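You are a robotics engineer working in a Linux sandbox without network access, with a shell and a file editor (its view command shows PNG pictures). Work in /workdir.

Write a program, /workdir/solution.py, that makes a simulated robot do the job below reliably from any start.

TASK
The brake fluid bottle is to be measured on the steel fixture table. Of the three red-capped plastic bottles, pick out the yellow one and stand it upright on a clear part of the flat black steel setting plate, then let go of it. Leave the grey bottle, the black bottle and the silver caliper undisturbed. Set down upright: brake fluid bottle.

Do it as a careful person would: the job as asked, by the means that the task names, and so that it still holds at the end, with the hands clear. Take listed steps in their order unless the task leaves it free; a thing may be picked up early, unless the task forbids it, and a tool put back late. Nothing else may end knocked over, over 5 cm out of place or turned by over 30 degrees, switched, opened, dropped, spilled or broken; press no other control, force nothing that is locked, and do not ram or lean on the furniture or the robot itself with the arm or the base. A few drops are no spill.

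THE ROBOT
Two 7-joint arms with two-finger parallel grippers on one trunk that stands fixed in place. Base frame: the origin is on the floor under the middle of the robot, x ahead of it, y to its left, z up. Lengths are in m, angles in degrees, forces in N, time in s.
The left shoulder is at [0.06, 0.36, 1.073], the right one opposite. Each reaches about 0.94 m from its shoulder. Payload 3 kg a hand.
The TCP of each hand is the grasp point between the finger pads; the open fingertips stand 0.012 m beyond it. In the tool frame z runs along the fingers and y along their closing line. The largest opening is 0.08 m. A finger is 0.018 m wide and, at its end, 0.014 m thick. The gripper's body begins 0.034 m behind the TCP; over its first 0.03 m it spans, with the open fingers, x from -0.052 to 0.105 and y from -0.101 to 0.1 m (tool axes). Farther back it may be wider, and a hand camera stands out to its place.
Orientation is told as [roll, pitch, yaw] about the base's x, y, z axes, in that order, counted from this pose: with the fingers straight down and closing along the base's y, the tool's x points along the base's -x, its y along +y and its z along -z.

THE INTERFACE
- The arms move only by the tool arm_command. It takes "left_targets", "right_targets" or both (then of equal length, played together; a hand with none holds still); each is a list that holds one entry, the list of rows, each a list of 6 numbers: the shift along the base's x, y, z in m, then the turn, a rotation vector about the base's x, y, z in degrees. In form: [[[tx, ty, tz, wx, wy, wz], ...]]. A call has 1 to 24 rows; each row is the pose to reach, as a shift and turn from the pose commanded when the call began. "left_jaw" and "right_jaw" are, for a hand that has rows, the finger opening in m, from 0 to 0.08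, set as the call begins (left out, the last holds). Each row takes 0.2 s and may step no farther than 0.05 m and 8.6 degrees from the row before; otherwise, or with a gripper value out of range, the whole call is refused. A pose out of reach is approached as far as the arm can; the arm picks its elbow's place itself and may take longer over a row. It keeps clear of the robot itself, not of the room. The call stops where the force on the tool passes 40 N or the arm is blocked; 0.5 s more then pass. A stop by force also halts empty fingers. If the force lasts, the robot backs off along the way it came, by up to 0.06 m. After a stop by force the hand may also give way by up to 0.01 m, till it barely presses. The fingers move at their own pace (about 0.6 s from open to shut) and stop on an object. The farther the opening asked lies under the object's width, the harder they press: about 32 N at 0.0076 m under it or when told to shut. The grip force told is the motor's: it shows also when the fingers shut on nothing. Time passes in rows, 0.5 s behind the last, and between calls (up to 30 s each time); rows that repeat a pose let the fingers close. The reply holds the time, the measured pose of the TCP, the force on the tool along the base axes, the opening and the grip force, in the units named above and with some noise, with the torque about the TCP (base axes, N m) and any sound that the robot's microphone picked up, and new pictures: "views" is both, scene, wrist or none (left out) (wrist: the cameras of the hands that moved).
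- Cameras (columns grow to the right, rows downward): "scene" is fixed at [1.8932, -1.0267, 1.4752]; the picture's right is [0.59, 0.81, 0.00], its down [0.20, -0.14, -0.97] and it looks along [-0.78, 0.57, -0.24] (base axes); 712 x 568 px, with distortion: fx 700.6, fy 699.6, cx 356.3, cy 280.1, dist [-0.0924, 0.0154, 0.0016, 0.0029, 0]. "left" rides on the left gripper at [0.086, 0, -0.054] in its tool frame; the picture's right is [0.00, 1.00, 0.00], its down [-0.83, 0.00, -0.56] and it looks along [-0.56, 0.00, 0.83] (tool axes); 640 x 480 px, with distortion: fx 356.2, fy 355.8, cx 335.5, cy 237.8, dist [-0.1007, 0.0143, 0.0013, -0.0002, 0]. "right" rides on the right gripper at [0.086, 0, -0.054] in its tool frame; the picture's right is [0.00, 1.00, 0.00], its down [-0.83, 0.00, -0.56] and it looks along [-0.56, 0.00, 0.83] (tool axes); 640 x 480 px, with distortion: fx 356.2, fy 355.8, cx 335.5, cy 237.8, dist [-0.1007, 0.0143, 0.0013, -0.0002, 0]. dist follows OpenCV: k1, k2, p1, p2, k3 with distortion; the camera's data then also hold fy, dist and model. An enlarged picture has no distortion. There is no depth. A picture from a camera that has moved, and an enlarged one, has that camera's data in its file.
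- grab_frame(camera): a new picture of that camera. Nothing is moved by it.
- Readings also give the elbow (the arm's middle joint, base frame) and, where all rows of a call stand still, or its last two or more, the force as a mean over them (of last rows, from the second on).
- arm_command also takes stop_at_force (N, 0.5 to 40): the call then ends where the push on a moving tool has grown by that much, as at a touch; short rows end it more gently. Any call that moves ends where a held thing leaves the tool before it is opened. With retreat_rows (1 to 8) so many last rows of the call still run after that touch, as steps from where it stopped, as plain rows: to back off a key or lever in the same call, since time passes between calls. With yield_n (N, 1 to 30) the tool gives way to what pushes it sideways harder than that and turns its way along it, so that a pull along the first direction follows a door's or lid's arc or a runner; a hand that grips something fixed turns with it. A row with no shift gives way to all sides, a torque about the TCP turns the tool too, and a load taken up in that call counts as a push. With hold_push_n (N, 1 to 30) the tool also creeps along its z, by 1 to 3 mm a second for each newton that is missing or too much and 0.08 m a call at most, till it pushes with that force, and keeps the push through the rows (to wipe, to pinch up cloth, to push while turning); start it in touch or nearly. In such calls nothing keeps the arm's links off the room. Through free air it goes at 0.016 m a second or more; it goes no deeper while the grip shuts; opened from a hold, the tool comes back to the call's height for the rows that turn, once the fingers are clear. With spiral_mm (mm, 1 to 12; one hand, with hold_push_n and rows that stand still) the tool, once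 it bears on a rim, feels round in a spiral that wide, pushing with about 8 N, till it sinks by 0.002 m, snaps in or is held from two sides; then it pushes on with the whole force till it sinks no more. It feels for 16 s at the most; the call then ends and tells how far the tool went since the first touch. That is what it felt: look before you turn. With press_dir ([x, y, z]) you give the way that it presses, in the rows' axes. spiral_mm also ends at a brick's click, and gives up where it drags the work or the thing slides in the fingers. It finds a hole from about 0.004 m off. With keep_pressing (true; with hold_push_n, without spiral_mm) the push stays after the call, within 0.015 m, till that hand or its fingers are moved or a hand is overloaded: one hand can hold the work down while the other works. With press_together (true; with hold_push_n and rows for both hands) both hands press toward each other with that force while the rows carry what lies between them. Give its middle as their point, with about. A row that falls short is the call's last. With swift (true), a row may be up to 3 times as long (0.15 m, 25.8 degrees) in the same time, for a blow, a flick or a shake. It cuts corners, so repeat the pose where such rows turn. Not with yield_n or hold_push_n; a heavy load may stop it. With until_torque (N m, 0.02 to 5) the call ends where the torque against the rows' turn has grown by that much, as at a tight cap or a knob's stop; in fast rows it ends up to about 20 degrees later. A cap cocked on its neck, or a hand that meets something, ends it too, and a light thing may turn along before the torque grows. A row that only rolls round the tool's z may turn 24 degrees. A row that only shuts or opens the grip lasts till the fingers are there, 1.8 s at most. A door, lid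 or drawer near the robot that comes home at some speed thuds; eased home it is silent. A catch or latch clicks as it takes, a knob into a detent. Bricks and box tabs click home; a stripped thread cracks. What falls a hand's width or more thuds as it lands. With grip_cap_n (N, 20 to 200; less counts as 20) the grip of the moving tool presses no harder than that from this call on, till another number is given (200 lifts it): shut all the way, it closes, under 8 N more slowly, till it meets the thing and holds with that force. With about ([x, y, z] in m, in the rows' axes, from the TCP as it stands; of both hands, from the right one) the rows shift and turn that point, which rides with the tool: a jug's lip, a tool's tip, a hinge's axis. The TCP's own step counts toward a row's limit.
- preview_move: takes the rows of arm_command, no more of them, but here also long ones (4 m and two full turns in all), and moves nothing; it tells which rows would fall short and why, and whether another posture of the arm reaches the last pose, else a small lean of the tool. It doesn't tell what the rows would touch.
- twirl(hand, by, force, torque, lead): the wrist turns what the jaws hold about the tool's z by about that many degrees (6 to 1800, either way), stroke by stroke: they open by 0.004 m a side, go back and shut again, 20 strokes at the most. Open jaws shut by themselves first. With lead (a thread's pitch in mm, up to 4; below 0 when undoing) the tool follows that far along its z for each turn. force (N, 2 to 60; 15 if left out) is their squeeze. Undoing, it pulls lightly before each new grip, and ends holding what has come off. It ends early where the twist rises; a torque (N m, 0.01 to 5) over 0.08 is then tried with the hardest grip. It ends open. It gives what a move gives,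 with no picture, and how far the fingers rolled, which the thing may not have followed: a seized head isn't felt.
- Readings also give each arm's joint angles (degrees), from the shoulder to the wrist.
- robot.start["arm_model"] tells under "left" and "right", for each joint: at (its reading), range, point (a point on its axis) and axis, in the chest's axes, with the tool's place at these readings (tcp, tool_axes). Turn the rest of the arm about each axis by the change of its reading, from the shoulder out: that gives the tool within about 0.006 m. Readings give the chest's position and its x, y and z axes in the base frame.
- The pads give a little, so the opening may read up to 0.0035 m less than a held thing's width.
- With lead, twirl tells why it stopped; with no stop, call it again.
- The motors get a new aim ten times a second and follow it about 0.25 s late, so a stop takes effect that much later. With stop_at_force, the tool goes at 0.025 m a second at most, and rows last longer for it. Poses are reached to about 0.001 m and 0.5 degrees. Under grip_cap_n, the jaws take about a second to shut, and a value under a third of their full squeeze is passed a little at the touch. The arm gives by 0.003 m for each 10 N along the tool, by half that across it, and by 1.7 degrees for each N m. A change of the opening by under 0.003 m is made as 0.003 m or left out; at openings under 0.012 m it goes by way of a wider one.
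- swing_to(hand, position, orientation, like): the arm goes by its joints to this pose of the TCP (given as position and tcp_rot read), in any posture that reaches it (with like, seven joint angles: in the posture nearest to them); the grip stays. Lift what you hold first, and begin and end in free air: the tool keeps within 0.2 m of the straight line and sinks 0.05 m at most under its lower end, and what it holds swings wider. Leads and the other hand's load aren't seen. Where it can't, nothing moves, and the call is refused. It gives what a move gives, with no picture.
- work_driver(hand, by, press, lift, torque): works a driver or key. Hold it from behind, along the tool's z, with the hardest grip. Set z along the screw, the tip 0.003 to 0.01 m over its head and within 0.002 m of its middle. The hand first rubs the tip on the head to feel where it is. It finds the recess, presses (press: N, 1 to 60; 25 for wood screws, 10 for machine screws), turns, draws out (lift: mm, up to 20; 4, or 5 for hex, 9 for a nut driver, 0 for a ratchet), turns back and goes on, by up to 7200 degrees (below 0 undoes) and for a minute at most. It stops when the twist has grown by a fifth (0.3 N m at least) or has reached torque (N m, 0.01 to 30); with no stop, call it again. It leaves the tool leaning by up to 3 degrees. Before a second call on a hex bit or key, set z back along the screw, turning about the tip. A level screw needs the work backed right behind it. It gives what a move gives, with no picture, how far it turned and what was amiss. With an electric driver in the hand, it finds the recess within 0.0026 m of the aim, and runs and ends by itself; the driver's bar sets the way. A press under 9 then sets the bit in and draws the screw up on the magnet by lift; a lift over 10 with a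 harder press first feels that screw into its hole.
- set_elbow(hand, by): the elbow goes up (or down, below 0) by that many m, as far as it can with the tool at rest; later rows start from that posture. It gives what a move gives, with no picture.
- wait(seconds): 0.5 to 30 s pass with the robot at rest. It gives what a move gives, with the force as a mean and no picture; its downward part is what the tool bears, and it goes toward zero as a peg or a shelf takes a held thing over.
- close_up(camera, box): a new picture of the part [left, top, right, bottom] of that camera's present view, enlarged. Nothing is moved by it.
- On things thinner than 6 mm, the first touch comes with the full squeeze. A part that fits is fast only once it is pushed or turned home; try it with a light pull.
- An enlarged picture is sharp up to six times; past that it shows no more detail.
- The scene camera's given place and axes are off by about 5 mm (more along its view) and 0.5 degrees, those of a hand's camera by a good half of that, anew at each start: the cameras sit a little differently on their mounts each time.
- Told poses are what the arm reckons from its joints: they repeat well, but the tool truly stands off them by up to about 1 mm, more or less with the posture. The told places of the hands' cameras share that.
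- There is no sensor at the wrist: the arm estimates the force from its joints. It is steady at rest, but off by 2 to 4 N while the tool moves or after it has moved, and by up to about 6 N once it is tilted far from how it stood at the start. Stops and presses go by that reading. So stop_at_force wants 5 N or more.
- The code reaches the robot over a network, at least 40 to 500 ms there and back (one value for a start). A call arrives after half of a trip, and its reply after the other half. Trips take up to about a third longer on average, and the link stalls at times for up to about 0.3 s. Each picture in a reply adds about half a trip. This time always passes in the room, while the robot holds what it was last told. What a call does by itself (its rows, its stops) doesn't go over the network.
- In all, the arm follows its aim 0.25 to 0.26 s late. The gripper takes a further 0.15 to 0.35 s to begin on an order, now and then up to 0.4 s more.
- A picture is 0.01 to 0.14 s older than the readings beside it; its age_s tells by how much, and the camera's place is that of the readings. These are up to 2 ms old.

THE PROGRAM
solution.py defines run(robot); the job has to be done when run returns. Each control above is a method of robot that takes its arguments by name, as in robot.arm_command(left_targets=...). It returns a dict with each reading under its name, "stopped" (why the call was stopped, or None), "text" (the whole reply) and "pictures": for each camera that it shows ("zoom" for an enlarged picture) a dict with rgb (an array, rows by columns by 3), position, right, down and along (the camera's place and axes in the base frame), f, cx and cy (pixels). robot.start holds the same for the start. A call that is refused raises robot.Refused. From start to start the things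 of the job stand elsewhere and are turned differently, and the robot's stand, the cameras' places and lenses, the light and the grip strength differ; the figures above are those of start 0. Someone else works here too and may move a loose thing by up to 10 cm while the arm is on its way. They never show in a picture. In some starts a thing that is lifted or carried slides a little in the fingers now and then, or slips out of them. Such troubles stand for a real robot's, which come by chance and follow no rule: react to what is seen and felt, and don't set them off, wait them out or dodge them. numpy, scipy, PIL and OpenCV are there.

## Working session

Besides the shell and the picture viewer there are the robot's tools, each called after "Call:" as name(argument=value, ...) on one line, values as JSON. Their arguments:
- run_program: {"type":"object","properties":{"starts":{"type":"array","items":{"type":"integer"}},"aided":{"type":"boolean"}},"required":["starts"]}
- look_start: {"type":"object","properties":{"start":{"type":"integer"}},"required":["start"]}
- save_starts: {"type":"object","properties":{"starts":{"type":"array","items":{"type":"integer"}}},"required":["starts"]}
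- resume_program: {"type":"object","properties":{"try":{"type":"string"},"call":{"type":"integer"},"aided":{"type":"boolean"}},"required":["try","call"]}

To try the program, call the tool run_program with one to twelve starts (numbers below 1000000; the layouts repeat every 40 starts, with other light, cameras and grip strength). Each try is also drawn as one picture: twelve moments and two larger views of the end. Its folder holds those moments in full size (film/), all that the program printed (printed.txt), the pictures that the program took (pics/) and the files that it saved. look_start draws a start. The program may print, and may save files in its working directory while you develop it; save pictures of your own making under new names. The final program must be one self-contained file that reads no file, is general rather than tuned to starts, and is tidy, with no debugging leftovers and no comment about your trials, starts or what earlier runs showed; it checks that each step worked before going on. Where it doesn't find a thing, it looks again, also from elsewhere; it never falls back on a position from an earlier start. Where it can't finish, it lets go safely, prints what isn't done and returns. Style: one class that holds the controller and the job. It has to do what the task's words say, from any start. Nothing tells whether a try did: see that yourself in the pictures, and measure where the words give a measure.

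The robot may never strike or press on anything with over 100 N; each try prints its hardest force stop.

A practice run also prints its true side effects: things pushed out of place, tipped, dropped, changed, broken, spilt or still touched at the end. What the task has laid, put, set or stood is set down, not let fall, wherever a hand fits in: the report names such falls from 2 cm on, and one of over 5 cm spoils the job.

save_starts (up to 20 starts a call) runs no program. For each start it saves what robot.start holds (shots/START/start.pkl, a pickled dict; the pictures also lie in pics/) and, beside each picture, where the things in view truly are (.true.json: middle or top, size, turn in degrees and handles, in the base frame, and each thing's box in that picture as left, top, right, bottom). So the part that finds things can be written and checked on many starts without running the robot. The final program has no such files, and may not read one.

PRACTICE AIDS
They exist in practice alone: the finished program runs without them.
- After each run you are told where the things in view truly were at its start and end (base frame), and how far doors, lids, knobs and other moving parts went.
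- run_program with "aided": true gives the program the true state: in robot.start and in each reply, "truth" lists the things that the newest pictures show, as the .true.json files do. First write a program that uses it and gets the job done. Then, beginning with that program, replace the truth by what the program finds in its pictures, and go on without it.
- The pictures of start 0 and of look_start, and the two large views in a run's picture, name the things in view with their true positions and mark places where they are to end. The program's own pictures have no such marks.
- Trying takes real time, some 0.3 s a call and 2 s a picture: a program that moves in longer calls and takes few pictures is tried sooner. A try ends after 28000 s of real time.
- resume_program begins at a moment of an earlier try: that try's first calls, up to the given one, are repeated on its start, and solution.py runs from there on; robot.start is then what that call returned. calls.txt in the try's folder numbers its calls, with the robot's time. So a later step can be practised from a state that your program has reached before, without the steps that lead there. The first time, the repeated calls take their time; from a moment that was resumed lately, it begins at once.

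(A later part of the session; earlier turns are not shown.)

Call:
run_program(starts=[190,191,192,193,194,195,196,197,198,199])

```text
start 190: the program ran to its end; ended at 200 s after 103 calls; force stops 0; side effects: none; picture: runs/025_start190/film.png
truly, at the start (base frame, m): brake fluid bottle middle [0.977, 0.303, 1.011], turned 0.0 degrees; steel setting plate middle [0.812, -0.323, 0.909], turned -4.0 degrees; lid middle [0.744, -0.04, 1.115], turned 0.0 degrees; motor oil bottle middle [0.744, -0.04, 1.011], turned 0.0 degrees; lid middle [0.744, 0.1, 1.115], turned 0.0 degrees; motor oil bottle middle [0.744, 0.1, 1.011], turned 0.0 degrees
truly, at the end (base frame, m): brake fluid bottle middle [0.792, -0.249, 1.029], turned -51.0 degrees; steel setting plate middle [0.812, -0.323, 0.909], turned -4.0 degrees
truly, parts that move: fixture power switch turns from 0 (shut) to 90 (open) degrees: 0 at the start, 0 to 0 on the way, 0 at the end; fixture test button slides from 0 (shut) to 5 (open) mm: -0 at the start, -0 to -0 on the way, -0 at the end; arbor press lever turns from 0 (shut) to 85 (open) degrees: -0 at the start, -0 to -0 on the way, -0 at the end; front toggle clamp turns from 0 (shut) to 80 (open) degrees: -0 at the start, -0 to -0 on the way, -0 at the end; caliper slide slides from 0 (shut) to 140 (open) mm: 0 at the start, 0 to 0 on the way, 0 at the end
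Done: the brake fluid bottle stands upright on a clear part of the plate.

start 191: the program ran to its end; ended at 116 s after 49 calls; force stops 0; side effects: none; picture: runs/025_start191/film.png
truly, at the start (base frame, m): brake fluid bottle middle [0.554, 0.203, 1.011], turned 27.0 degrees; steel setting plate middle [0.767, -0.405, 0.909], turned -4.0 degrees; lid middle [0.554, 0.203, 1.115], turned 27.0 degrees; lid middle [0.7, 0.017, 1.115], turned 0.0 degrees; motor oil bottle middle [0.7, 0.017, 1.011], turned 0.0 degrees; lid middle [0.7, -0.123, 1.115], turned 0.0 degrees; motor oil bottle middle [0.7, -0.123, 1.011], turned 0.0 degrees; caliper slide middle [0.751, -0.471, 0.923], slid to 0.0 (shut 0.0, open 0.14); vernier caliper middle [0.853, -0.424, 0.92], turned 29.0 degrees
truly, at the end (base frame, m): brake fluid bottle middle [0.75, -0.342, 1.029], turned -22.0 degrees; steel setting plate middle [0.767, -0.405, 0.909], turned -4.0 degrees
truly, parts that move: caliper slide slides from 0 (shut) to 140 (open) mm: 0 at the start, 0 to 0 on the way, 0 at the end
Done: the brake fluid bottle stands upright on a clear part of the plate.

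start 192: the program ran to its end; ended at 101 s after 49 calls; force stops 0; side effects: none; picture: runs/025_start192/film.png
truly, at the start (base frame, m): brake fluid bottle middle [0.537, 0.521, 1.011], turned 119.0 degrees; steel setting plate middle [0.569, -0.273, 0.909], turned -4.0 degrees; lid middle [0.502, 0.01, 1.115], turned 0.0 degrees; motor oil bottle middle [0.502, 0.01, 1.011], turned 0.0 degrees; lid middle [0.502, 0.15, 1.115], turned 0.0 degrees; lid middle [0.537, 0.521, 1.115], turned 119.0 degrees; vernier caliper middle [0.655, -0.292, 0.92], turned 29.0 degrees; caliper slide middle [0.553, -0.339, 0.923], slid to 0.0 (shut 0.0, open 0.14); motor oil bottle middle [0.502, 0.15, 1.011], turned 0.0 degrees
truly, at the end (base frame, m): brake fluid bottle middle [0.551, -0.221, 1.029], turned 53.0 degrees; steel setting plate middle [0.569, -0.273, 0.909], turned -4.0 degrees; lid middle [0.551, -0.221, 1.133], turned 53.0 degrees
truly, parts that move: caliper slide slides from 0 (shut) to 140 (open) mm: 0 at the start, 0 to 0 on the way, 0 at the end
Done: the brake fluid bottle stands upright on a clear part of the plate.

start 193: the program ran to its end; ended at 114 s after 49 calls; force stops 0; side effects: none; picture: runs/025_start193/film.png
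truly, at the start (base frame, m): brake fluid bottle middle [0.583, 0.419, 1.011], turned -20.0 degrees; steel setting plate middle [0.717, -0.177, 0.909], turned -4.0 degrees; lid middle [0.583, 0.419, 1.115], turned -20.0 degrees; lid middle [0.65, 0.246, 1.115], turned 0.0 degrees; lid middle [0.65, 0.106, 1.115], turned 0.0 degrees; motor oil bottle middle [0.65, 0.246, 1.011], turned 0.0 degrees; motor oil bottle middle [0.65, 0.106, 1.011], turned 0.0 degrees; caliper slide middle [0.701, -0.243, 0.923], slid to 0.0 (shut 0.0, open 0.14); vernier caliper middle [0.803, -0.196, 0.92], turned 29.0 degrees
truly, at the end (base frame, m): brake fluid bottle middle [0.686, -0.122, 1.029], turned -56.0 degrees; steel setting plate middle [0.717, -0.177, 0.909], turned -4.0 degrees
truly, parts that move: caliper slide slides from 0 (shut) to 140 (open) mm: 0 at the start, 0 to 0 on the way, 0 at the end; fixture power switch turns from 0 (shut) to 90 (open) degrees: 0 at the start, 0 to 0 on the way, 0 at the end; fixture test button slides from 0 (shut) to 5 (open) mm: -0 at the start, -0 to -0 on the way, -0 at the end; arbor press lever turns from 0 (shut) to 85 (open) degrees: -0 at the start, -0 to -0 on the way, -0 at the end
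Done: the brake fluid bottle stands upright on a clear part of the plate.

start 194: the program ran to its end; ended at 99 s after 49 calls; force stops 0; side effects: none; picture: runs/025_start194/film.png
truly, at the start (base frame, m): brake fluid bottle middle [0.603, 0.417, 1.011], turned -148.0 degrees; steel setting plate middle [0.649, -0.323, 0.909], turned -4.0 degrees; lid middle [0.581, -0.04, 1.115], turned 0.0 degrees; lid middle [0.581, 0.1, 1.115], turned 0.0 degrees; motor oil bottle middle [0.581, -0.04, 1.011], turned 0.0 degrees; lid middle [0.603, 0.417, 1.115], turned -148.0 degrees; motor oil bottle middle [0.581, 0.1, 1.011], turned 0.0 degrees; vernier caliper middle [0.735, -0.342, 0.92], turned 29.0 degrees; caliper slide middle [0.633, -0.389, 0.923], slid to 0.0 (shut 0.0, open 0.14)
truly, at the end (base frame, m): brake fluid bottle middle [0.634, -0.25, 1.029], turned 166.0 degrees; steel setting plate middle [0.649, -0.323, 0.909], turned -4.0 degrees
truly, parts that move: caliper slide slides from 0 (shut) to 140 (open) mm: 0 at the start, 0 to 0 on the way, 0 at the end; fixture power switch turns from 0 (shut) to 90 (open) degrees: 0 at the start, 0 to 0 on the way, 0 at the end
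Done: the brake fluid bottle stands upright on a clear part of the plate.

start 195: the program ran to its end; ended at 168 s after 78 calls; force stops 0; side effects: none; picture: runs/025_start195/film.png
truly, at the start (base frame, m): brake fluid bottle middle [0.82, 0.431, 1.011], turned 86.0 degrees; steel setting plate middle [0.817, -0.371, 0.909], turned -4.0 degrees; lid middle [0.75, -0.088, 1.115], turned 0.0 degrees; lid middle [0.75, 0.052, 1.115], turned 0.0 degrees; motor oil bottle middle [0.75, -0.088, 1.011], turned 0.0 degrees; motor oil bottle middle [0.75, 0.052, 1.011], turned 0.0 degrees; lid middle [0.82, 0.431, 1.115], turned 86.0 degrees; caliper slide middle [0.801, -0.437, 0.923], slid to 0.0 (shut 0.0, open 0.14); vernier caliper middle [0.903, -0.39, 0.92], turned 29.0 degrees
truly, at the end (base frame, m): brake fluid bottle middle [0.81, -0.311, 1.029], turned 22.0 degrees; steel setting plate middle [0.817, -0.371, 0.909], turned -4.0 degrees
truly, parts that move: caliper slide slides from 0 (shut) to 140 (open) mm: 0 at the start, 0 to 0 on the way, 0 at the end
Done: the brake fluid bottle stands upright on a clear part of the plate.

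start 196: the program ran to its end; ended at 99 s after 49 calls; force stops 0; side effects: none; picture: runs/025_start196/film.png
truly, at the start (base frame, m): brake fluid bottle middle [0.673, 0.413, 1.011], turned -167.0 degrees; steel setting plate middle [0.767, -0.14, 0.909], turned -4.0 degrees; lid middle [0.673, 0.413, 1.115], turned -167.0 degrees; lid middle [0.7, 0.282, 1.115], turned 0.0 degrees; lid middle [0.7, 0.142, 1.115], turned 0.0 degrees; motor oil bottle middle [0.7, 0.142, 1.011], turned 0.0 degrees; motor oil bottle middle [0.7, 0.282, 1.011], turned 0.0 degrees; caliper slide middle [0.751, -0.206, 0.923], slid to 0.0 (shut 0.0, open 0.14); vernier caliper middle [0.853, -0.159, 0.92], turned 29.0 degrees
truly, at the end (base frame, m): brake fluid bottle middle [0.747, -0.069, 1.029], turned 156.0 degrees; steel setting plate middle [0.767, -0.14, 0.909], turned -4.0 degrees
truly, parts that move: caliper slide slides from 0 (shut) to 140 (open) mm: 0 at the start, 0 to 0 on the way, 0 at the end; fixture power switch turns from 0 (shut) to 90 (open) degrees: 0 at the start, 0 to 0 on the way, 0 at the end; fixture test button slides from 0 (shut) to 5 (open) mm: -0 at the start, -0 to -0 on the way, -0 at the end; arbor press lever turns from 0 (shut) to 85 (open) degrees: -0 at the start, -0 to -0 on the way, -0 at the end
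Done: the brake fluid bottle stands upright on a clear part of the plate.

start 197: the program ran to its end; ended at 141 s after 70 calls; force stops 0; side effects: none; picture: runs/025_start197/film.png
truly, at the start (base frame, m): brake fluid bottle middle [0.564, 0.035, 1.011], turned 81.0 degrees; steel setting plate middle [0.767, -0.534, 0.909], turned -4.0 degrees; lid middle [0.564, 0.035, 1.115], turned 81.0 degrees; lid middle [0.7, -0.112, 1.115], turned 0.0 degrees; lid middle [0.7, -0.252, 1.115], turned 0.0 degrees; motor oil bottle middle [0.7, -0.112, 1.011], turned 0.0 degrees; motor oil bottle middle [0.7, -0.252, 1.011], turned 0.0 degrees
truly, at the end (base frame, m): brake fluid bottle middle [0.749, -0.479, 1.029], turned 32.0 degrees; steel setting plate middle [0.767, -0.534, 0.909], turned -4.0 degrees
truly, parts that move: caliper slide slides from 0 (shut) to 140 (open) mm: 0 at the start, 0 to 0 on the way, 0 at the end
The bottle has slid in the fingers; it is set down at the next safe place.
Done: the brake fluid bottle stands upright on a clear part of the plate.

start 198: the program ran to its end; ended at 135 s after 74 calls; force stops 0; side effects: none; picture: runs/025_start198/film.png
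truly, at the start (base frame, m): brake fluid bottle middle [0.495, 0.237, 1.011], turned -126.0 degrees; steel setting plate middle [0.678, -0.323, 0.909], turned -4.0 degrees; lid middle [0.495, 0.237, 1.115], turned -126.0 degrees; lid middle [0.611, 0.1, 1.115], turned 0.0 degrees; motor oil bottle middle [0.611, 0.1, 1.011], turned 0.0 degrees; lid middle [0.611, -0.04, 1.115], turned 0.0 degrees; motor oil bottle middle [0.611, -0.04, 1.011], turned 0.0 degrees; caliper slide middle [0.662, -0.389, 0.923], slid to 0.0 (shut 0.0, open 0.14); vernier caliper middle [0.764, -0.342, 0.92], turned 29.0 degrees
truly, at the end (base frame, m): brake fluid bottle middle [0.675, -0.271, 1.029], turned -154.0 degrees; steel setting plate middle [0.678, -0.323, 0.909], turned -4.0 degrees
truly, parts that move: caliper slide slides from 0 (shut) to 140 (open) mm: 0 at the start, 0 to 0 on the way, 0 at the end
Done: the brake fluid bottle stands upright on a clear part of the plate.

start 199: the program ran to its end; ended at 127 s after 70 calls; force stops 0; side effects: none; picture: runs/025_start199/film.png
truly, at the start (base frame, m): brake fluid bottle middle [0.783, 0.345, 1.011], turned -157.0 degrees; steel setting plate middle [0.717, -0.388, 0.909], turned -4.0 degrees; lid middle [0.65, -0.106, 1.115], turned 0.0 degrees; lid middle [0.65, 0.034, 1.115], turned 0.0 degrees; lid middle [0.783, 0.345, 1.115], turned -157.0 degrees; motor oil bottle middle [0.65, -0.106, 1.011], turned 0.0 degrees; motor oil bottle middle [0.65, 0.034, 1.011], turned 0.0 degrees; caliper slide middle [0.701, -0.454, 0.923], slid to 0.0 (shut 0.0, open 0.14); vernier caliper middle [0.803, -0.407, 0.92], turned 29.0 degrees
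truly, at the end (base frame, m): brake fluid bottle middle [0.761, -0.301, 1.029], turned 155.0 degrees; steel setting plate middle [0.717, -0.388, 0.909], turned -4.0 degrees
truly, parts that move: caliper slide slides from 0 (shut) to 140 (open) mm: 0 at the start, 0 to 0 on the way, 0 at the end; fixture power switch turns from 0 (shut) to 90 (open) degrees: 0 at the start, 0 to 0 on the way, 0 at the end; fixture test button slides from 0 (shut) to 5 (open) mm: -0 at the start, -0 to -0 on the way, -0 at the end; arbor press lever turns from 0 (shut) to 85 (open) degrees: -0 at the start, -0 to -0 on the way, -0 at the end
Done: the brake fluid bottle stands upright on a clear part of the plate.
```

```bash
cd /workdir && cmp main.py solution.py && ls runs | tail -25 && cat margin.py && ls runs/025_*199* runs/025_*199*/pics && cat runs/025_*199*/printed.txt
```

```text
023_start145
023_start146
023_start147
023_start148
023_start149
024_start160
024_start161
024_start162
024_start163
024_start164
024_start165
024_start166
024_start167
024_start168
024_start169
025_start190
025_start191
025_start192
025_start193
025_start194
025_start195
025_start196
025_start197
025_start198
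025_start199
import sys,numpy as np
from main import *
J=BottleJob.__new__(BottleJob)
for l in sys.stdin:
    s,x,y,a,px,py=map(float,l.split())
    c=np.array([x,y])+J.turned(np.array([[1,1],[1,-1],[-1,1],[-1,-1]])*BODY_HALF,a)
    print(int(s),'box corners inside plate rim by mm:',round(-1e3*J.box_distance(J.turned(c-[px,py],4),PLATE_HALF).max()))
runs/025_start199:
calls.txt
film
film.png
pics
printed.txt
solution.py

runs/025_start199/pics:
000_left.json
000_left.png
000_right.json
000_right.png
000_scene.json
000_scene.png
004_left.json
004_left.png
005_right.json
005_right.png
008_left.json
008_left.png
011_left.json
011_left.png
014_left.json
014_left.png
016_left.json
016_left.png
020_left.json
020_left.png
021_right.json
021_right.png
025_left.json
025_left.png
026_right.json
026_right.png
030_left.json
030_left.png
031_right.json
031_right.png
035_left.json
035_left.png
036_right.json
036_right.png
045_left.json
045_left.png
046_right.json
046_right.png
049_right.json
049_right.png
052_right.json
052_right.png
055_right.json
055_right.png
057_right.json
057_right.png
061_left.json
061_left.png
062_right.json
062_right.png
066_left.json
066_left.png
067_right.json
067_right.png
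071_left.json
071_left.png
072_right.json
072_right.png
076_left.json
076_left.png
077_right.json
077_right.png
086_left.json
086_left.png
087_right.json
087_right.png
Done: the brake fluid bottle stands upright on a clear part of the plate.
```

```bash
cd /workdir && cat main.py | sed -n 1,450p
```

```text
"""Stand the yellow brake fluid bottle on a clear part of the steel setting plate.

Both hand cameras survey the table from above. The bottle is taken at its cap and carried
just above the table, round the other bottles. Where one arm cannot reach both ends of the
way, the bottle is stood on the table in between and the other arm goes on with it.
"""
import cv2
import numpy as np
from scipy import ndimage, sparse
from scipy.optimize import least_squares, minimize
from scipy.sparse.csgraph import dijkstra
from scipy.spatial.transform import Rotation

# The things of the job (m).
CAP_RADIUS, CAP_HEIGHT = 0.0194, 0.020
CAP_LEVEL = 0.215  # middle of the cap over the bottle's foot
BODY_HALF = np.array([0.0585, 0.029])
BODY_RADIUS, BODY_HEIGHT = 0.060, 0.158
PLATE_HALF = np.array([0.125, 0.155])
PLATE_HEIGHT = 0.018
RED, YELLOW = (0, 16, 0.42), (50, 18, 0.3)  # hue and its spread (degrees), least saturation

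# The robot. Hand parts are rounded boxes in the tool frame: middle, half size, rounding.
SIDE = {"left": 1.0, "right": -1.0}
FINGERS_DOWN = Rotation.from_matrix(np.diag([-1.0, 1.0, -1.0]))
OPEN = 0.08
WRIST_BEHIND, WRIST_ASIDE = 0.207, 0.088
UPPER_ARM, FOREARM, FOREARM_SLANT = 0.3266, 0.3928, 12.1  # between the joints; slant in degrees
STRETCH_MIN, STRETCH_EASY, STRETCH_MAX = 0.28, 0.66, 0.712  # from shoulder to wrist
WRIST_BEND_MIN = 2.5  # degrees; at zero the wrist folds over
HAND_PARTS = (
    ((0.0, 0.0, -0.067), (0.030, 0.103, 0.033), 0.0),
    ((0.026, 0.0, -0.060), (0.080, 0.030, 0.026), 0.0),
    ((0.0, 0.0, -0.190), (0.0, 0.0, 0.050), 0.055),
    ((-WRIST_ASIDE, 0.0, -WRIST_BEHIND), (0.0, 0.080, 0.0), 0.060),
    ((-WRIST_ASIDE, 0.0, -WRIST_BEHIND - 0.080), (0.0, 0.080, 0.080), 0.050),
)
# Where the hand camera sees a dark pad meet its white finger (tool frame, fingers shut).
PAD_BORDER = np.vstack([np.linspace((0.0079, 0.0102, 0.0081), (0.0079, 0.0102, -0.0039), 8),
                        np.linspace((0.0121, 0.0058, -0.0087), (-0.002, 0.0058, -0.0087), 8)])

# How the job is done.
UP = np.array([0.0, 0.0, 1.0])
VIEWPOINTS = ((0.42, 0.26, 1.56), (0.56, 0.22, 1.52), (0.44, 0.46, 1.56), (0.33, 0.24, 1.58))
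VIEW_POSTURE = [35.0, -43.0, -5.0, 105.0, -25.0, 65.0, -160.0]  # joint angles with the elbow up
TILTS = (20.0, 32.0, 45.0, 58.0)  # of the hand; more tilt reaches farther
HOVER, CARRY_LIFT = 0.06, 0.016
STAGE_LENGTH = 0.14  # carried between two looks
SLIDE_LIMIT = 0.006  # a bottle that has slid farther in the fingers is gripped anew
LEAN_LIMIT = 0.025  # a bottle whose foot trails farther behind its cap is righted
RELAY_COST, MAX_RELAYS = 0.5, 2
MAX_ROUNDS, MAX_STAGES = 24, 40
MAX_SETBACKS = 4  # failed rounds in a row

# Maps of the table: a fine one for pictures and a coarse one for routes.
MAP_ORIGIN, MAP_END = np.array([0.24, -0.90]), np.array([1.14, 0.90])
FINE, COARSE = 0.003, 0.01


class BottleJob:
    """Controller and job. A step that fails raises RuntimeError, and a new round begins."""

    def __init__(self, robot):
        self.robot = robot
        self.readings = dict(robot.start)
        self.commanded = {hand: self.pose(hand) for hand in SIDE}
        chest = np.array(robot.start["chest position"])
        self.shoulder = {hand: chest + [0.06, 0.36 * side, 0.0] for hand, side in SIDE.items()}
        self.fine, self.coarse = self.grid(FINE), self.grid(COARSE)
        self.cells = self.coarse.reshape(-1, 2)
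        self.links = self.grid_links(self.coarse.shape[:2])
        self.mount_error = {}  # of each hand's camera, in the tool frame
        self.table_z = None
        self.table_edge = None  # inward normal and offset of the near edge
        self.cap = None  # middle of the yellow bottle's cap
        self.yaw = None  # of the yellow bottle's long side
        self.others = []  # middles of the other bottles' caps
        self.plate = None  # x, y, yaw
        self.clutter = np.zeros(self.fine.shape[:2], bool)  # what lies on the plate
        self.holder = None  # the hand that grips the bottle
        self.tilt = None
        self.grip_z = None  # height of the gripping TCP with the bottle's foot on the table
        self.grip_yaw = None  # the bottle's yaw less the hand's heading
        self.grip_depth = None  # the cap's height over the TCP when it was gripped
        self.slide = 0.0  # how far the cap has sunk in the fingers since then
        self.trail = []  # the hand's poses since then, one list for each stage

    # ------------------------------------------------------------------ geometry

    @staticmethod
    def grid(step):
        axes = [np.arange(low, high, step) for low, high in zip(MAP_ORIGIN, MAP_END)]
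        return np.stack(np.meshgrid(*axes, indexing="ij"), axis=-1)

    @staticmethod
    def grid_links(shape):
        """Pairs of neighbouring cells, as two arrays of flat indices."""
        index = np.arange(shape[0] * shape[1]).reshape(shape)
        pairs = ((index[1:], index[:-1]), (index[:, 1:], index[:, :-1]),
                 (index[1:, 1:], index[:-1, :-1]), (index[1:, :-1], index[:-1, 1:]))
        return tuple(np.concatenate([pair[end].ravel() for pair in pairs]) for end in (0, 1))

    @staticmethod
    def sample(fine_map, xy):
        index = np.moveaxis((xy - MAP_ORIGIN) / FINE, -1, 0)
        return ndimage.map_coordinates(fine_map, index, order=1, mode="nearest")

    @staticmethod
    def turned(xy, degrees):
        z = (xy[..., 0] + 1j * xy[..., 1]) * np.exp(1j * np.radians(degrees))
        return np.stack([z.real, z.imag], axis=-1)

    @staticmethod
    def at_height(xy, z):
        return np.concatenate([xy, np.full(xy.shape[:-1] + (1,), z)], axis=-1)

    @staticmethod
    def box_distance(points, half):
        """Distance from a box about the origin, below zero inside it."""
        beyond = np.abs(points) - half
        return np.linalg.norm(np.maximum(beyond, 0), axis=-1) + np.minimum(beyond.max(axis=-1), 0)

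    @staticmethod
    def circle(radius, count=24):
        angle = np.linspace(0, 2 * np.pi, count, endpoint=False)
        return radius * np.stack([np.cos(angle), np.sin(angle)], axis=-1)

    def footprint(self, xy, yaw):
        """Outline of a bottle at each place; a circle that holds it where yaw is None."""
        if yaw is None:
            return xy[..., None, :] + self.circle(BODY_RADIUS)
        unit = self.circle(1.0)
        rounded = BODY_HALF * unit / np.linalg.norm(unit, ord=4, axis=1, keepdims=True)
        return xy[..., None, :] + self.turned(rounded, np.asarray(yaw)[..., None])

    def plate_distance(self, xy):
        return self.box_distance(self.turned(xy - self.plate[:2], -self.plate[2]), PLATE_HALF)

    def clutter_distances(self):
        if not self.clutter.any():
            return np.ones(self.clutter.shape)
        return ndimage.distance_transform_edt(~self.clutter) * FINE

    # ------------------------------------------------------------------- cameras

    @staticmethod
    def lens(picture):
        matrix = np.array([[picture["f"], 0, picture["cx"]],
                           [0, picture.get("fy", picture["f"]), picture["cy"]], [0, 0, 1]])
        axes = np.array([picture["right"], picture["down"], picture["along"]])
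        return matrix, np.asarray(picture.get("dist", np.zeros(5)), float), axes

    def project(self, picture, points):
        matrix, (k1, k2, p1, p2, k3), axes = self.lens(picture)
        local = (points - picture["position"]) @ axes.T
        x, y = np.moveaxis(local[..., :2] / np.maximum(local[..., 2:], 0.01), -1, 0)
        r2 = np.minimum(x * x + y * y, 3.0)
        radial = 1 + r2 * (k1 + r2 * (k2 + r2 * k3))
        bent = np.stack([x * radial + 2 * p1 * x * y + p2 * (r2 + 2 * x * x),
                         y * radial + 2 * p2 * x * y + p1 * (r2 + 2 * y * y)], axis=-1)
        return bent * matrix.diagonal()[:2] + matrix[:2, 2]

    def rays(self, picture, pixels):
        matrix, dist, axes = self.lens(picture)
        flat = cv2.undistortPoints(pixels.reshape(-1, 1, 2).astype(float), matrix, dist)
        return self.at_height(flat[:, 0], 1.0) @ axes

    def measure_mount(self, hand, picture):
        """Find how far the camera is off its told place, by where it shows the finger pads."""
        position, rotation = self.pose(hand)
        light = cv2.GaussianBlur(np.log(picture["rgb"].mean(axis=2) + 12), (0, 0), 1.0)
        border = PAD_BORDER + [0, self.readings[f"{hand}_finger_gap"] / 2, 0]
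        error = np.zeros(3)
        for step, aside in ((0.0012, 5.0), (0.0003, 2.0)):
            errors = error + np.mgrid[-10:11, -10:11, -10:11].reshape(3, -1).T * step
            contrast = np.zeros(len(errors))
            for way in (-1, 1):
                points = position + rotation.apply(border * [1, way, 1]) - rotation.apply(errors)[:, None]
                u, v = np.moveaxis(self.project(picture, points), -1, 0)
                finger, pad = (ndimage.map_coordinates(light, [v, u + k * way * aside], order=1) for k in (1, -1))
                contrast += np.tanh(finger - pad).mean(axis=1) / 2
            error = errors[np.argmax(contrast)]
        if contrast.max() > 0.48:
            self.mount_error[hand] = error

    def look(self, hand):
        """A new picture of a hand's camera, with its true place and the corners of the fingers."""
        picture = dict(self.robot.grab_frame(camera=hand)["pictures"][hand])
        position, rotation = self.pose(hand)
        if hand not in self.mount_error and hand != self.holder:
            self.measure_mount(hand, picture)
        picture["position"] = picture["position"] + rotation.apply(self.mount_error.get(hand, np.zeros(3)))
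        inner = self.readings[f"{hand}_finger_gap"] / 2 - 0.003
        corners = np.array([(x, inner + y, z) for x in (-0.014, 0.014)
                            for y, z in ((0, 0.015), (0.021, 0.015), (0, -0.04), (0.04, -0.04))])
        picture["fingers"] = [position + rotation.apply(corners * [1, way, 1]) for way in (-1, 1)]
        return picture

    def silhouette(self, picture, points):
        """Mask of the pixels that the convex hull of these points covers."""
        mask = np.zeros(picture["rgb"].shape[:2], np.uint8)
        pixels = np.clip(self.project(picture, points), -5000, 5000).round().astype(np.int32)
        return cv2.fillConvexPoly(mask, cv2.convexHull(pixels), 1)

    def bottle_silhouette(self, picture, cap, yaw, lag=(0.0, 0.0, 0.0)):
        """Mask of a bottle; lag is the level shift of its foot from under its cap."""
        outline = self.footprint(np.zeros(2), yaw)
        points = np.vstack([self.at_height(outline, -CAP_LEVEL),
                            self.at_height(outline, BODY_HEIGHT - CAP_LEVEL),
                            self.at_height(self.circle(CAP_RADIUS), -CAP_HEIGHT / 2)])
        lean = Rotation.from_rotvec(np.cross(lag, UP) / CAP_LEVEL)
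        return self.silhouette(picture, cap + lean.apply(points))

    def top_view(self, picture, z):
        """Log colours of the level z on the fine map, and where no finger or bottle hides it."""
        hidden = self.bottle_silhouette(picture, self.cap, self.yaw)
        for other in self.others:
            hidden |= self.bottle_silhouette(picture, other, None)
        for corners in picture["fingers"]:
            hidden |= self.silhouette(picture, corners)
        free = 1 - cv2.dilate(hidden, np.ones((15, 15), np.uint8))
        pixels = self.project(picture, self.at_height(self.fine, z)).astype(np.float32)
        colours = cv2.remap(picture["rgb"], pixels, None, cv2.INTER_LINEAR).astype(np.float32)
        return np.log(colours + 12), cv2.remap(free, pixels, None, cv2.INTER_NEAREST) > 0

    @staticmethod
    def colour_mask(picture, hue, spread, saturation):
        smooth = cv2.GaussianBlur(picture["rgb"].astype(np.float32) / 255, (0, 0), 0.7)
        h, s, v = cv2.split(cv2.cvtColor(smooth, cv2.COLOR_RGB2HSV))
        near = np.abs((h - hue + 180) % 360 - 180) < spread
        least = saturation * np.interp(v, [0.8, 0.95], [1.0, 0.65])  # bright light washes colours out
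        return (near & (s > least) & (s * v > 0.2)).astype(np.uint8)

    # --------------------------------------------------------------- the bottles

    def fit_cap(self, picture, outline, agreement):
        """Middle of the upright cap that agrees with that much of this outline, or None if none does."""
        rays, eye = self.rays(picture, outline), picture["position"]
        rays /= np.linalg.norm(rays, axis=1, keepdims=True)
        if rays[:, 2].max() > -0.1:
            return None

        def misses(cap):
            top, bottom = (eye[:2] + rays[:, :2] * (cap[2] + dz - eye[2]) / rays[:, 2:] - cap[:2]
                           for dz in (CAP_HEIGHT / 2, -CAP_HEIGHT / 2))
            span = bottom - top
            share = np.clip(-(top * span).sum(1) / ((span * span).sum(1) + 1e-12), 0, 1)
            return np.linalg.norm(top + share[:, None] * span, axis=1) - CAP_RADIUS

        middle = rays.mean(axis=0)
        guess = eye + middle * CAP_RADIUS / np.linalg.norm(rays - middle, axis=1).mean()
        fit = least_squares(misses, guess, loss="cauchy", f_scale=0.0005, x_scale=0.01)
        distance = np.linalg.norm(guess - eye)
        tolerance = max(0.0006 + distance / picture["f"], 0.0018)
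        fits = np.mean(np.abs(fit.fun) < tolerance) > agreement and np.linalg.norm(fit.x - guess) < 0.35 * distance
        on_map = np.all((MAP_ORIGIN < fit.x[:2]) & (fit.x[:2] < MAP_END))
        return fit.x if fits and on_map else None

    def caps_in(self, picture, agreement=0.75):
        """The red caps in a picture: each one's middle and how yellow the shoulder under it is."""
        red = self.colour_mask(picture, *RED)
        red = cv2.morphologyEx(red, cv2.MORPH_CLOSE, np.ones((3, 3), np.uint8))
        yellow = self.colour_mask(picture, *YELLOW)
        colours = cv2.GaussianBlur(picture["rgb"].astype(np.float32), (0, 0), 0.7)
        redness = colours[..., 0] - colours[..., 1]
        surely_red = cv2.erode(red, np.ones((5, 5), np.uint8)) > 0  # also where it lies in shade
        found = []
        for contour in cv2.findContours(red, cv2.RETR_EXTERNAL, cv2.CHAIN_APPROX_SIMPLE)[0]:
            hull = cv2.convexHull(contour)
            if cv2.contourArea(hull) < 150:
                continue
            around = cv2.dilate(cv2.fillConvexPoly(np.zeros_like(red), hull, 1), np.ones((7, 7))) > 0
            half_red = redness > 0.5 * np.median(redness[around & (red > 0)])
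            hull = cv2.convexHull(cv2.findNonZero((around & (half_red | surely_red)).astype(np.uint8)))
            blob = cv2.fillConvexPoly(np.zeros_like(red), hull, 1)
            outline = cv2.findContours(blob, cv2.RETR_EXTERNAL, cv2.CHAIN_APPROX_NONE)[0][0][:, 0]
            inside = np.all((outline > 1) & (outline < np.array(red.shape[::-1]) - 2), axis=1)
            cap = self.fit_cap(picture, outline[inside], agreement) if inside.mean() > agreement - 0.1 else None
            if cap is not None:
                shoulder = self.silhouette(picture, cap + self.at_height(self.circle(0.032), -0.04))
                shoulder &= 1 - blob
                found.append((cap, (yellow & shoulder).sum() / max(shoulder.sum(), 1)))
        return found

    @staticmethod
    def on_level(eye, point, z):
        return eye + (point - eye) * (z - eye[2]) / (point[2] - eye[2])

    @staticmethod
    def triangulate(sightings):
        """The point nearest to the lines of sight (eye, point, ...)."""
        matrix, vector = np.zeros((3, 3)), np.zeros(3)
        for eye, point, _ in sightings:
            ray = (point - eye) / np.linalg.norm(point - eye)
            across = np.eye(3) - 0.995 * np.outer(ray, ray)
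            matrix += across
            vector += across @ point
        return np.linalg.solve(matrix, vector)

    def group_caps(self, pictures):
        """The sightings (eye, point, yellowness) of caps at the bottles' common height, by bottle."""
        seen = [(picture["position"], *found) for picture in pictures for found in self.caps_in(picture)]
        level = np.median([cap[2] for _, cap, _ in seen]) if seen else None
        groups = []
        for eye, cap, yellow in seen:
            if abs(cap[2] - level) > 0.09:
                continue
            cap = self.on_level(eye, cap, level)
            gaps = [np.inf if group[-1][0] is eye else np.linalg.norm(self.triangulate(group) - cap)
                    for group in groups]
            if min(gaps, default=np.inf) < 0.07:
                groups[int(np.argmin(gaps))].append((eye, cap, yellow))
            else:
                groups.append([(eye, cap, yellow)])
        return groups

    def place_cap(self, sightings):
        """A cap's middle; seen only once, it is taken to be of a bottle on the plate or on the table."""
        if len(sightings) > 1:
            return self.triangulate(sightings)
        low, high = (self.on_level(*sightings[0][:2], self.table_z + CAP_LEVEL + z) for z in (0, PLATE_HEIGHT))
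        return high if self.plate is not None and self.plate_distance(high[:2]) < 0 else low

    def find_bottles(self, pictures):
        """Place the upright bottles and the table's level; tell whether the yellow one is there."""
        groups = self.group_caps(pictures)
        votes = [sum(yellow - 0.2 for _, _, yellow in group) for group in groups]
        if max(votes, default=0.0) <= 0:
            return False
        target = groups.pop(int(np.argmax(votes)))
        levels = [self.triangulate(group)[2] for group in groups if len(group) > 1]
        if not levels:
            return False
        self.table_z = np.median(levels) - CAP_LEVEL
        self.cap, *self.others = [self.place_cap(group) for group in [target] + groups]
        self.yaw = self.find_yaw(pictures)
        return True

    def best_stance(self, pictures, stances):
        """The stance (yaw, lag) in which the bottle's outline best follows the border of the yellow."""
        scores = np.zeros(len(stances))
        band = np.ones((7, 7), np.uint8)
        for picture in pictures:
            yellow = self.colour_mask(picture, *YELLOW)
            for i, stance in enumerate(stances):
                shape = self.bottle_silhouette(picture, self.cap, *stance)
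                inner, outer = shape - cv2.erode(shape, band), cv2.dilate(shape, band) - shape
                scores[i] += cv2.mean(yellow, inner)[0] - cv2.mean(yellow, outer)[0]
        return stances[np.argmax(scores)]

    def find_yaw(self, pictures):
        return self.best_stance(pictures, [(yaw, np.zeros(3)) for yaw in np.arange(0.0, 180.0, 3.0)])[0]

    def find_lag(self, pictures, came_from):
        """How far the bottle's foot has stayed behind on its way from that place."""
        lags = np.linspace(0, 1, 15)[:, None] * (came_from - self.cap) * [1, 1, 0]
        return self.best_stance(pictures, [(self.yaw, lag) for lag in lags])[1]

    def follow_others(self, pictures):
        """Take over the new place of another bottle that has been moved."""
        level = self.table_z + CAP_LEVEL
        for picture in pictures:
            seen = [self.on_level(picture["position"], cap, level) for cap, _ in self.caps_in(picture)
                    if abs(cap[2] - level) < 0.05]
            seen = [cap for cap in seen if np.linalg.norm(cap[:2] - self.cap[:2]) > 0.06]
            missed = [i for i, other in enumerate(self.others)
                      if all(np.linalg.norm(cap - other) > 0.02 for cap in seen)]
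            for cap in seen:
                gaps = [np.linalg.norm(cap - other) for other in self.others]
                if missed and min(gaps) > 0.02:
                    moved = min(missed, key=gaps.__getitem__)
                    missed.remove(moved)
                    self.others[moved] = cap

    # --------------------------------------------------- the plate and the table

    def plate_evidence(self, pictures):
        """Fine map: +1 for the plate's greenish black, -1 for the table's colour, 0 for unknown."""
        total, views = np.zeros((2,) + self.fine.shape[:2], np.float32)
        for picture in pictures:
            colours, visible = self.top_view(picture, self.table_z + PLATE_HEIGHT)
            if not visible.any():
                continue
            colours = cv2.GaussianBlur(colours, (0, 0), 1.2)
            light, tint = colours.mean(axis=2), colours[..., 1] - colours[..., 0]
            dark = visible & (light < np.percentile(light[visible], 30) + 0.55)
            tint -= np.median(tint[dark])
            steel = dark & (tint < 0.3)
            total += np.clip(tint / 0.045 - 1, -1, 1) * steel
            views += steel
        return total / np.maximum(views, 1)

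    def plate_score(self, evidence, plate):
        """How well the evidence changes across this plate's rim: 1 at best."""
        unit = self.circle(1.0, 160)
        square = unit / np.abs(unit).max(axis=1, keepdims=True)
        offsets = np.array([0.003, 0.008, 0.014, 0.02])[:, None, None]
        inner, outer = (
            self.sample(evidence, plate[:2] + self.turned(square * (PLATE_HALF + way * offsets), plate[2]))
            for way in (-1, 1))
        return (inner - outer).mean() / 2

    def find_plate(self, pictures):
        """Place the plate, unless its known place fits about as well; tell whether it has a place."""
        evidence = self.plate_evidence(pictures)
        coarse = self.sample(cv2.blur(evidence, (3, 3)), self.coarse)
        window = np.moveaxis(np.mgrid[-24:25, -24:25], 0, -1) * COARSE
        candidates = []
        for yaw in np.arange(-90.0, 90.0, 4.0):
            distance = self.box_distance(self.turned(window, -yaw), PLATE_HALF)
            kernel = np.clip(-distance / COARSE, -1, 1) * (np.abs(distance) < 0.035)
            match = cv2.filter2D(coarse, -1, kernel, borderType=cv2.BORDER_CONSTANT)
            candidates.append((match.max(), *self.cells[np.argmax(match)], yaw))
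        guess = np.array(max(candidates)[1:])
        simplex = guess + np.vstack([np.zeros(3), np.diag([0.008, 0.008, 2.0])])
        fit = minimize(lambda plate: -self.plate_score(evidence, plate), guess, method="Nelder-Mead",
                       options={"initial_simplex": simplex, "xatol": 0.01})
        known = 0.0 if self.plate is None else self.plate_score(evidence, self.plate)
        if -fit.fun > max(0.28, known + 0.1):
            self.plate = fit.x
        return self.plate is not None

    def find_clutter(self, pictures):
        """Renew, where it is in view, the map of the bright things that lie on the plate."""
        seen, bright = np.zeros_like(self.clutter), np.zeros_like(self.clutter)
        on_plate = self.plate_distance(self.fine) < -0.012
        for picture in pictures:
            colours, visible = self.top_view(picture, self.table_z + PLATE_HEIGHT)
            if (visible & on_plate).sum() < 0.1 * on_plate.sum():
                continue
            colours -= np.median(colours[visible & on_plate], axis=0)
            silver = (colours.mean(axis=2) > 0.5) & (colours[..., 0] - colours[..., 2] < 0.3)
            bright |= ndimage.binary_opening(silver & visible, np.ones((3, 3)))
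            seen |= visible
        labels, _ = ndimage.label(bright | self.clutter & ~seen)
        self.clutter = np.isin(labels, labels[on_plate | self.clutter]) & (labels > 0)

    def find_table_edge(self, pictures):
        """The line, before the bottles, where the pale floor gives way to the dark table."""
        pale = np.zeros(self.fine.shape[:2])
        for picture in pictures:
            colours, visible = self.top_view(picture, self.table_z)
            red = colours[..., 0]
            pale += np.clip((red - np.percentile(red[visible], 30)) / 0.35 - 1, -1, 1) * visible
        caps = np.array([self.cap] + self.others)[:, :2]
        candidates = []
        for angle in np.arange(-20.0, 20.5, 1.0):
            normal = self.turned(np.array([1.0, 0.0]), angle)
            bins = np.maximum(self.fine @ normal / FINE, 0).astype(int)
            profile = np.bincount(bins.ravel(), pale.ravel())
```

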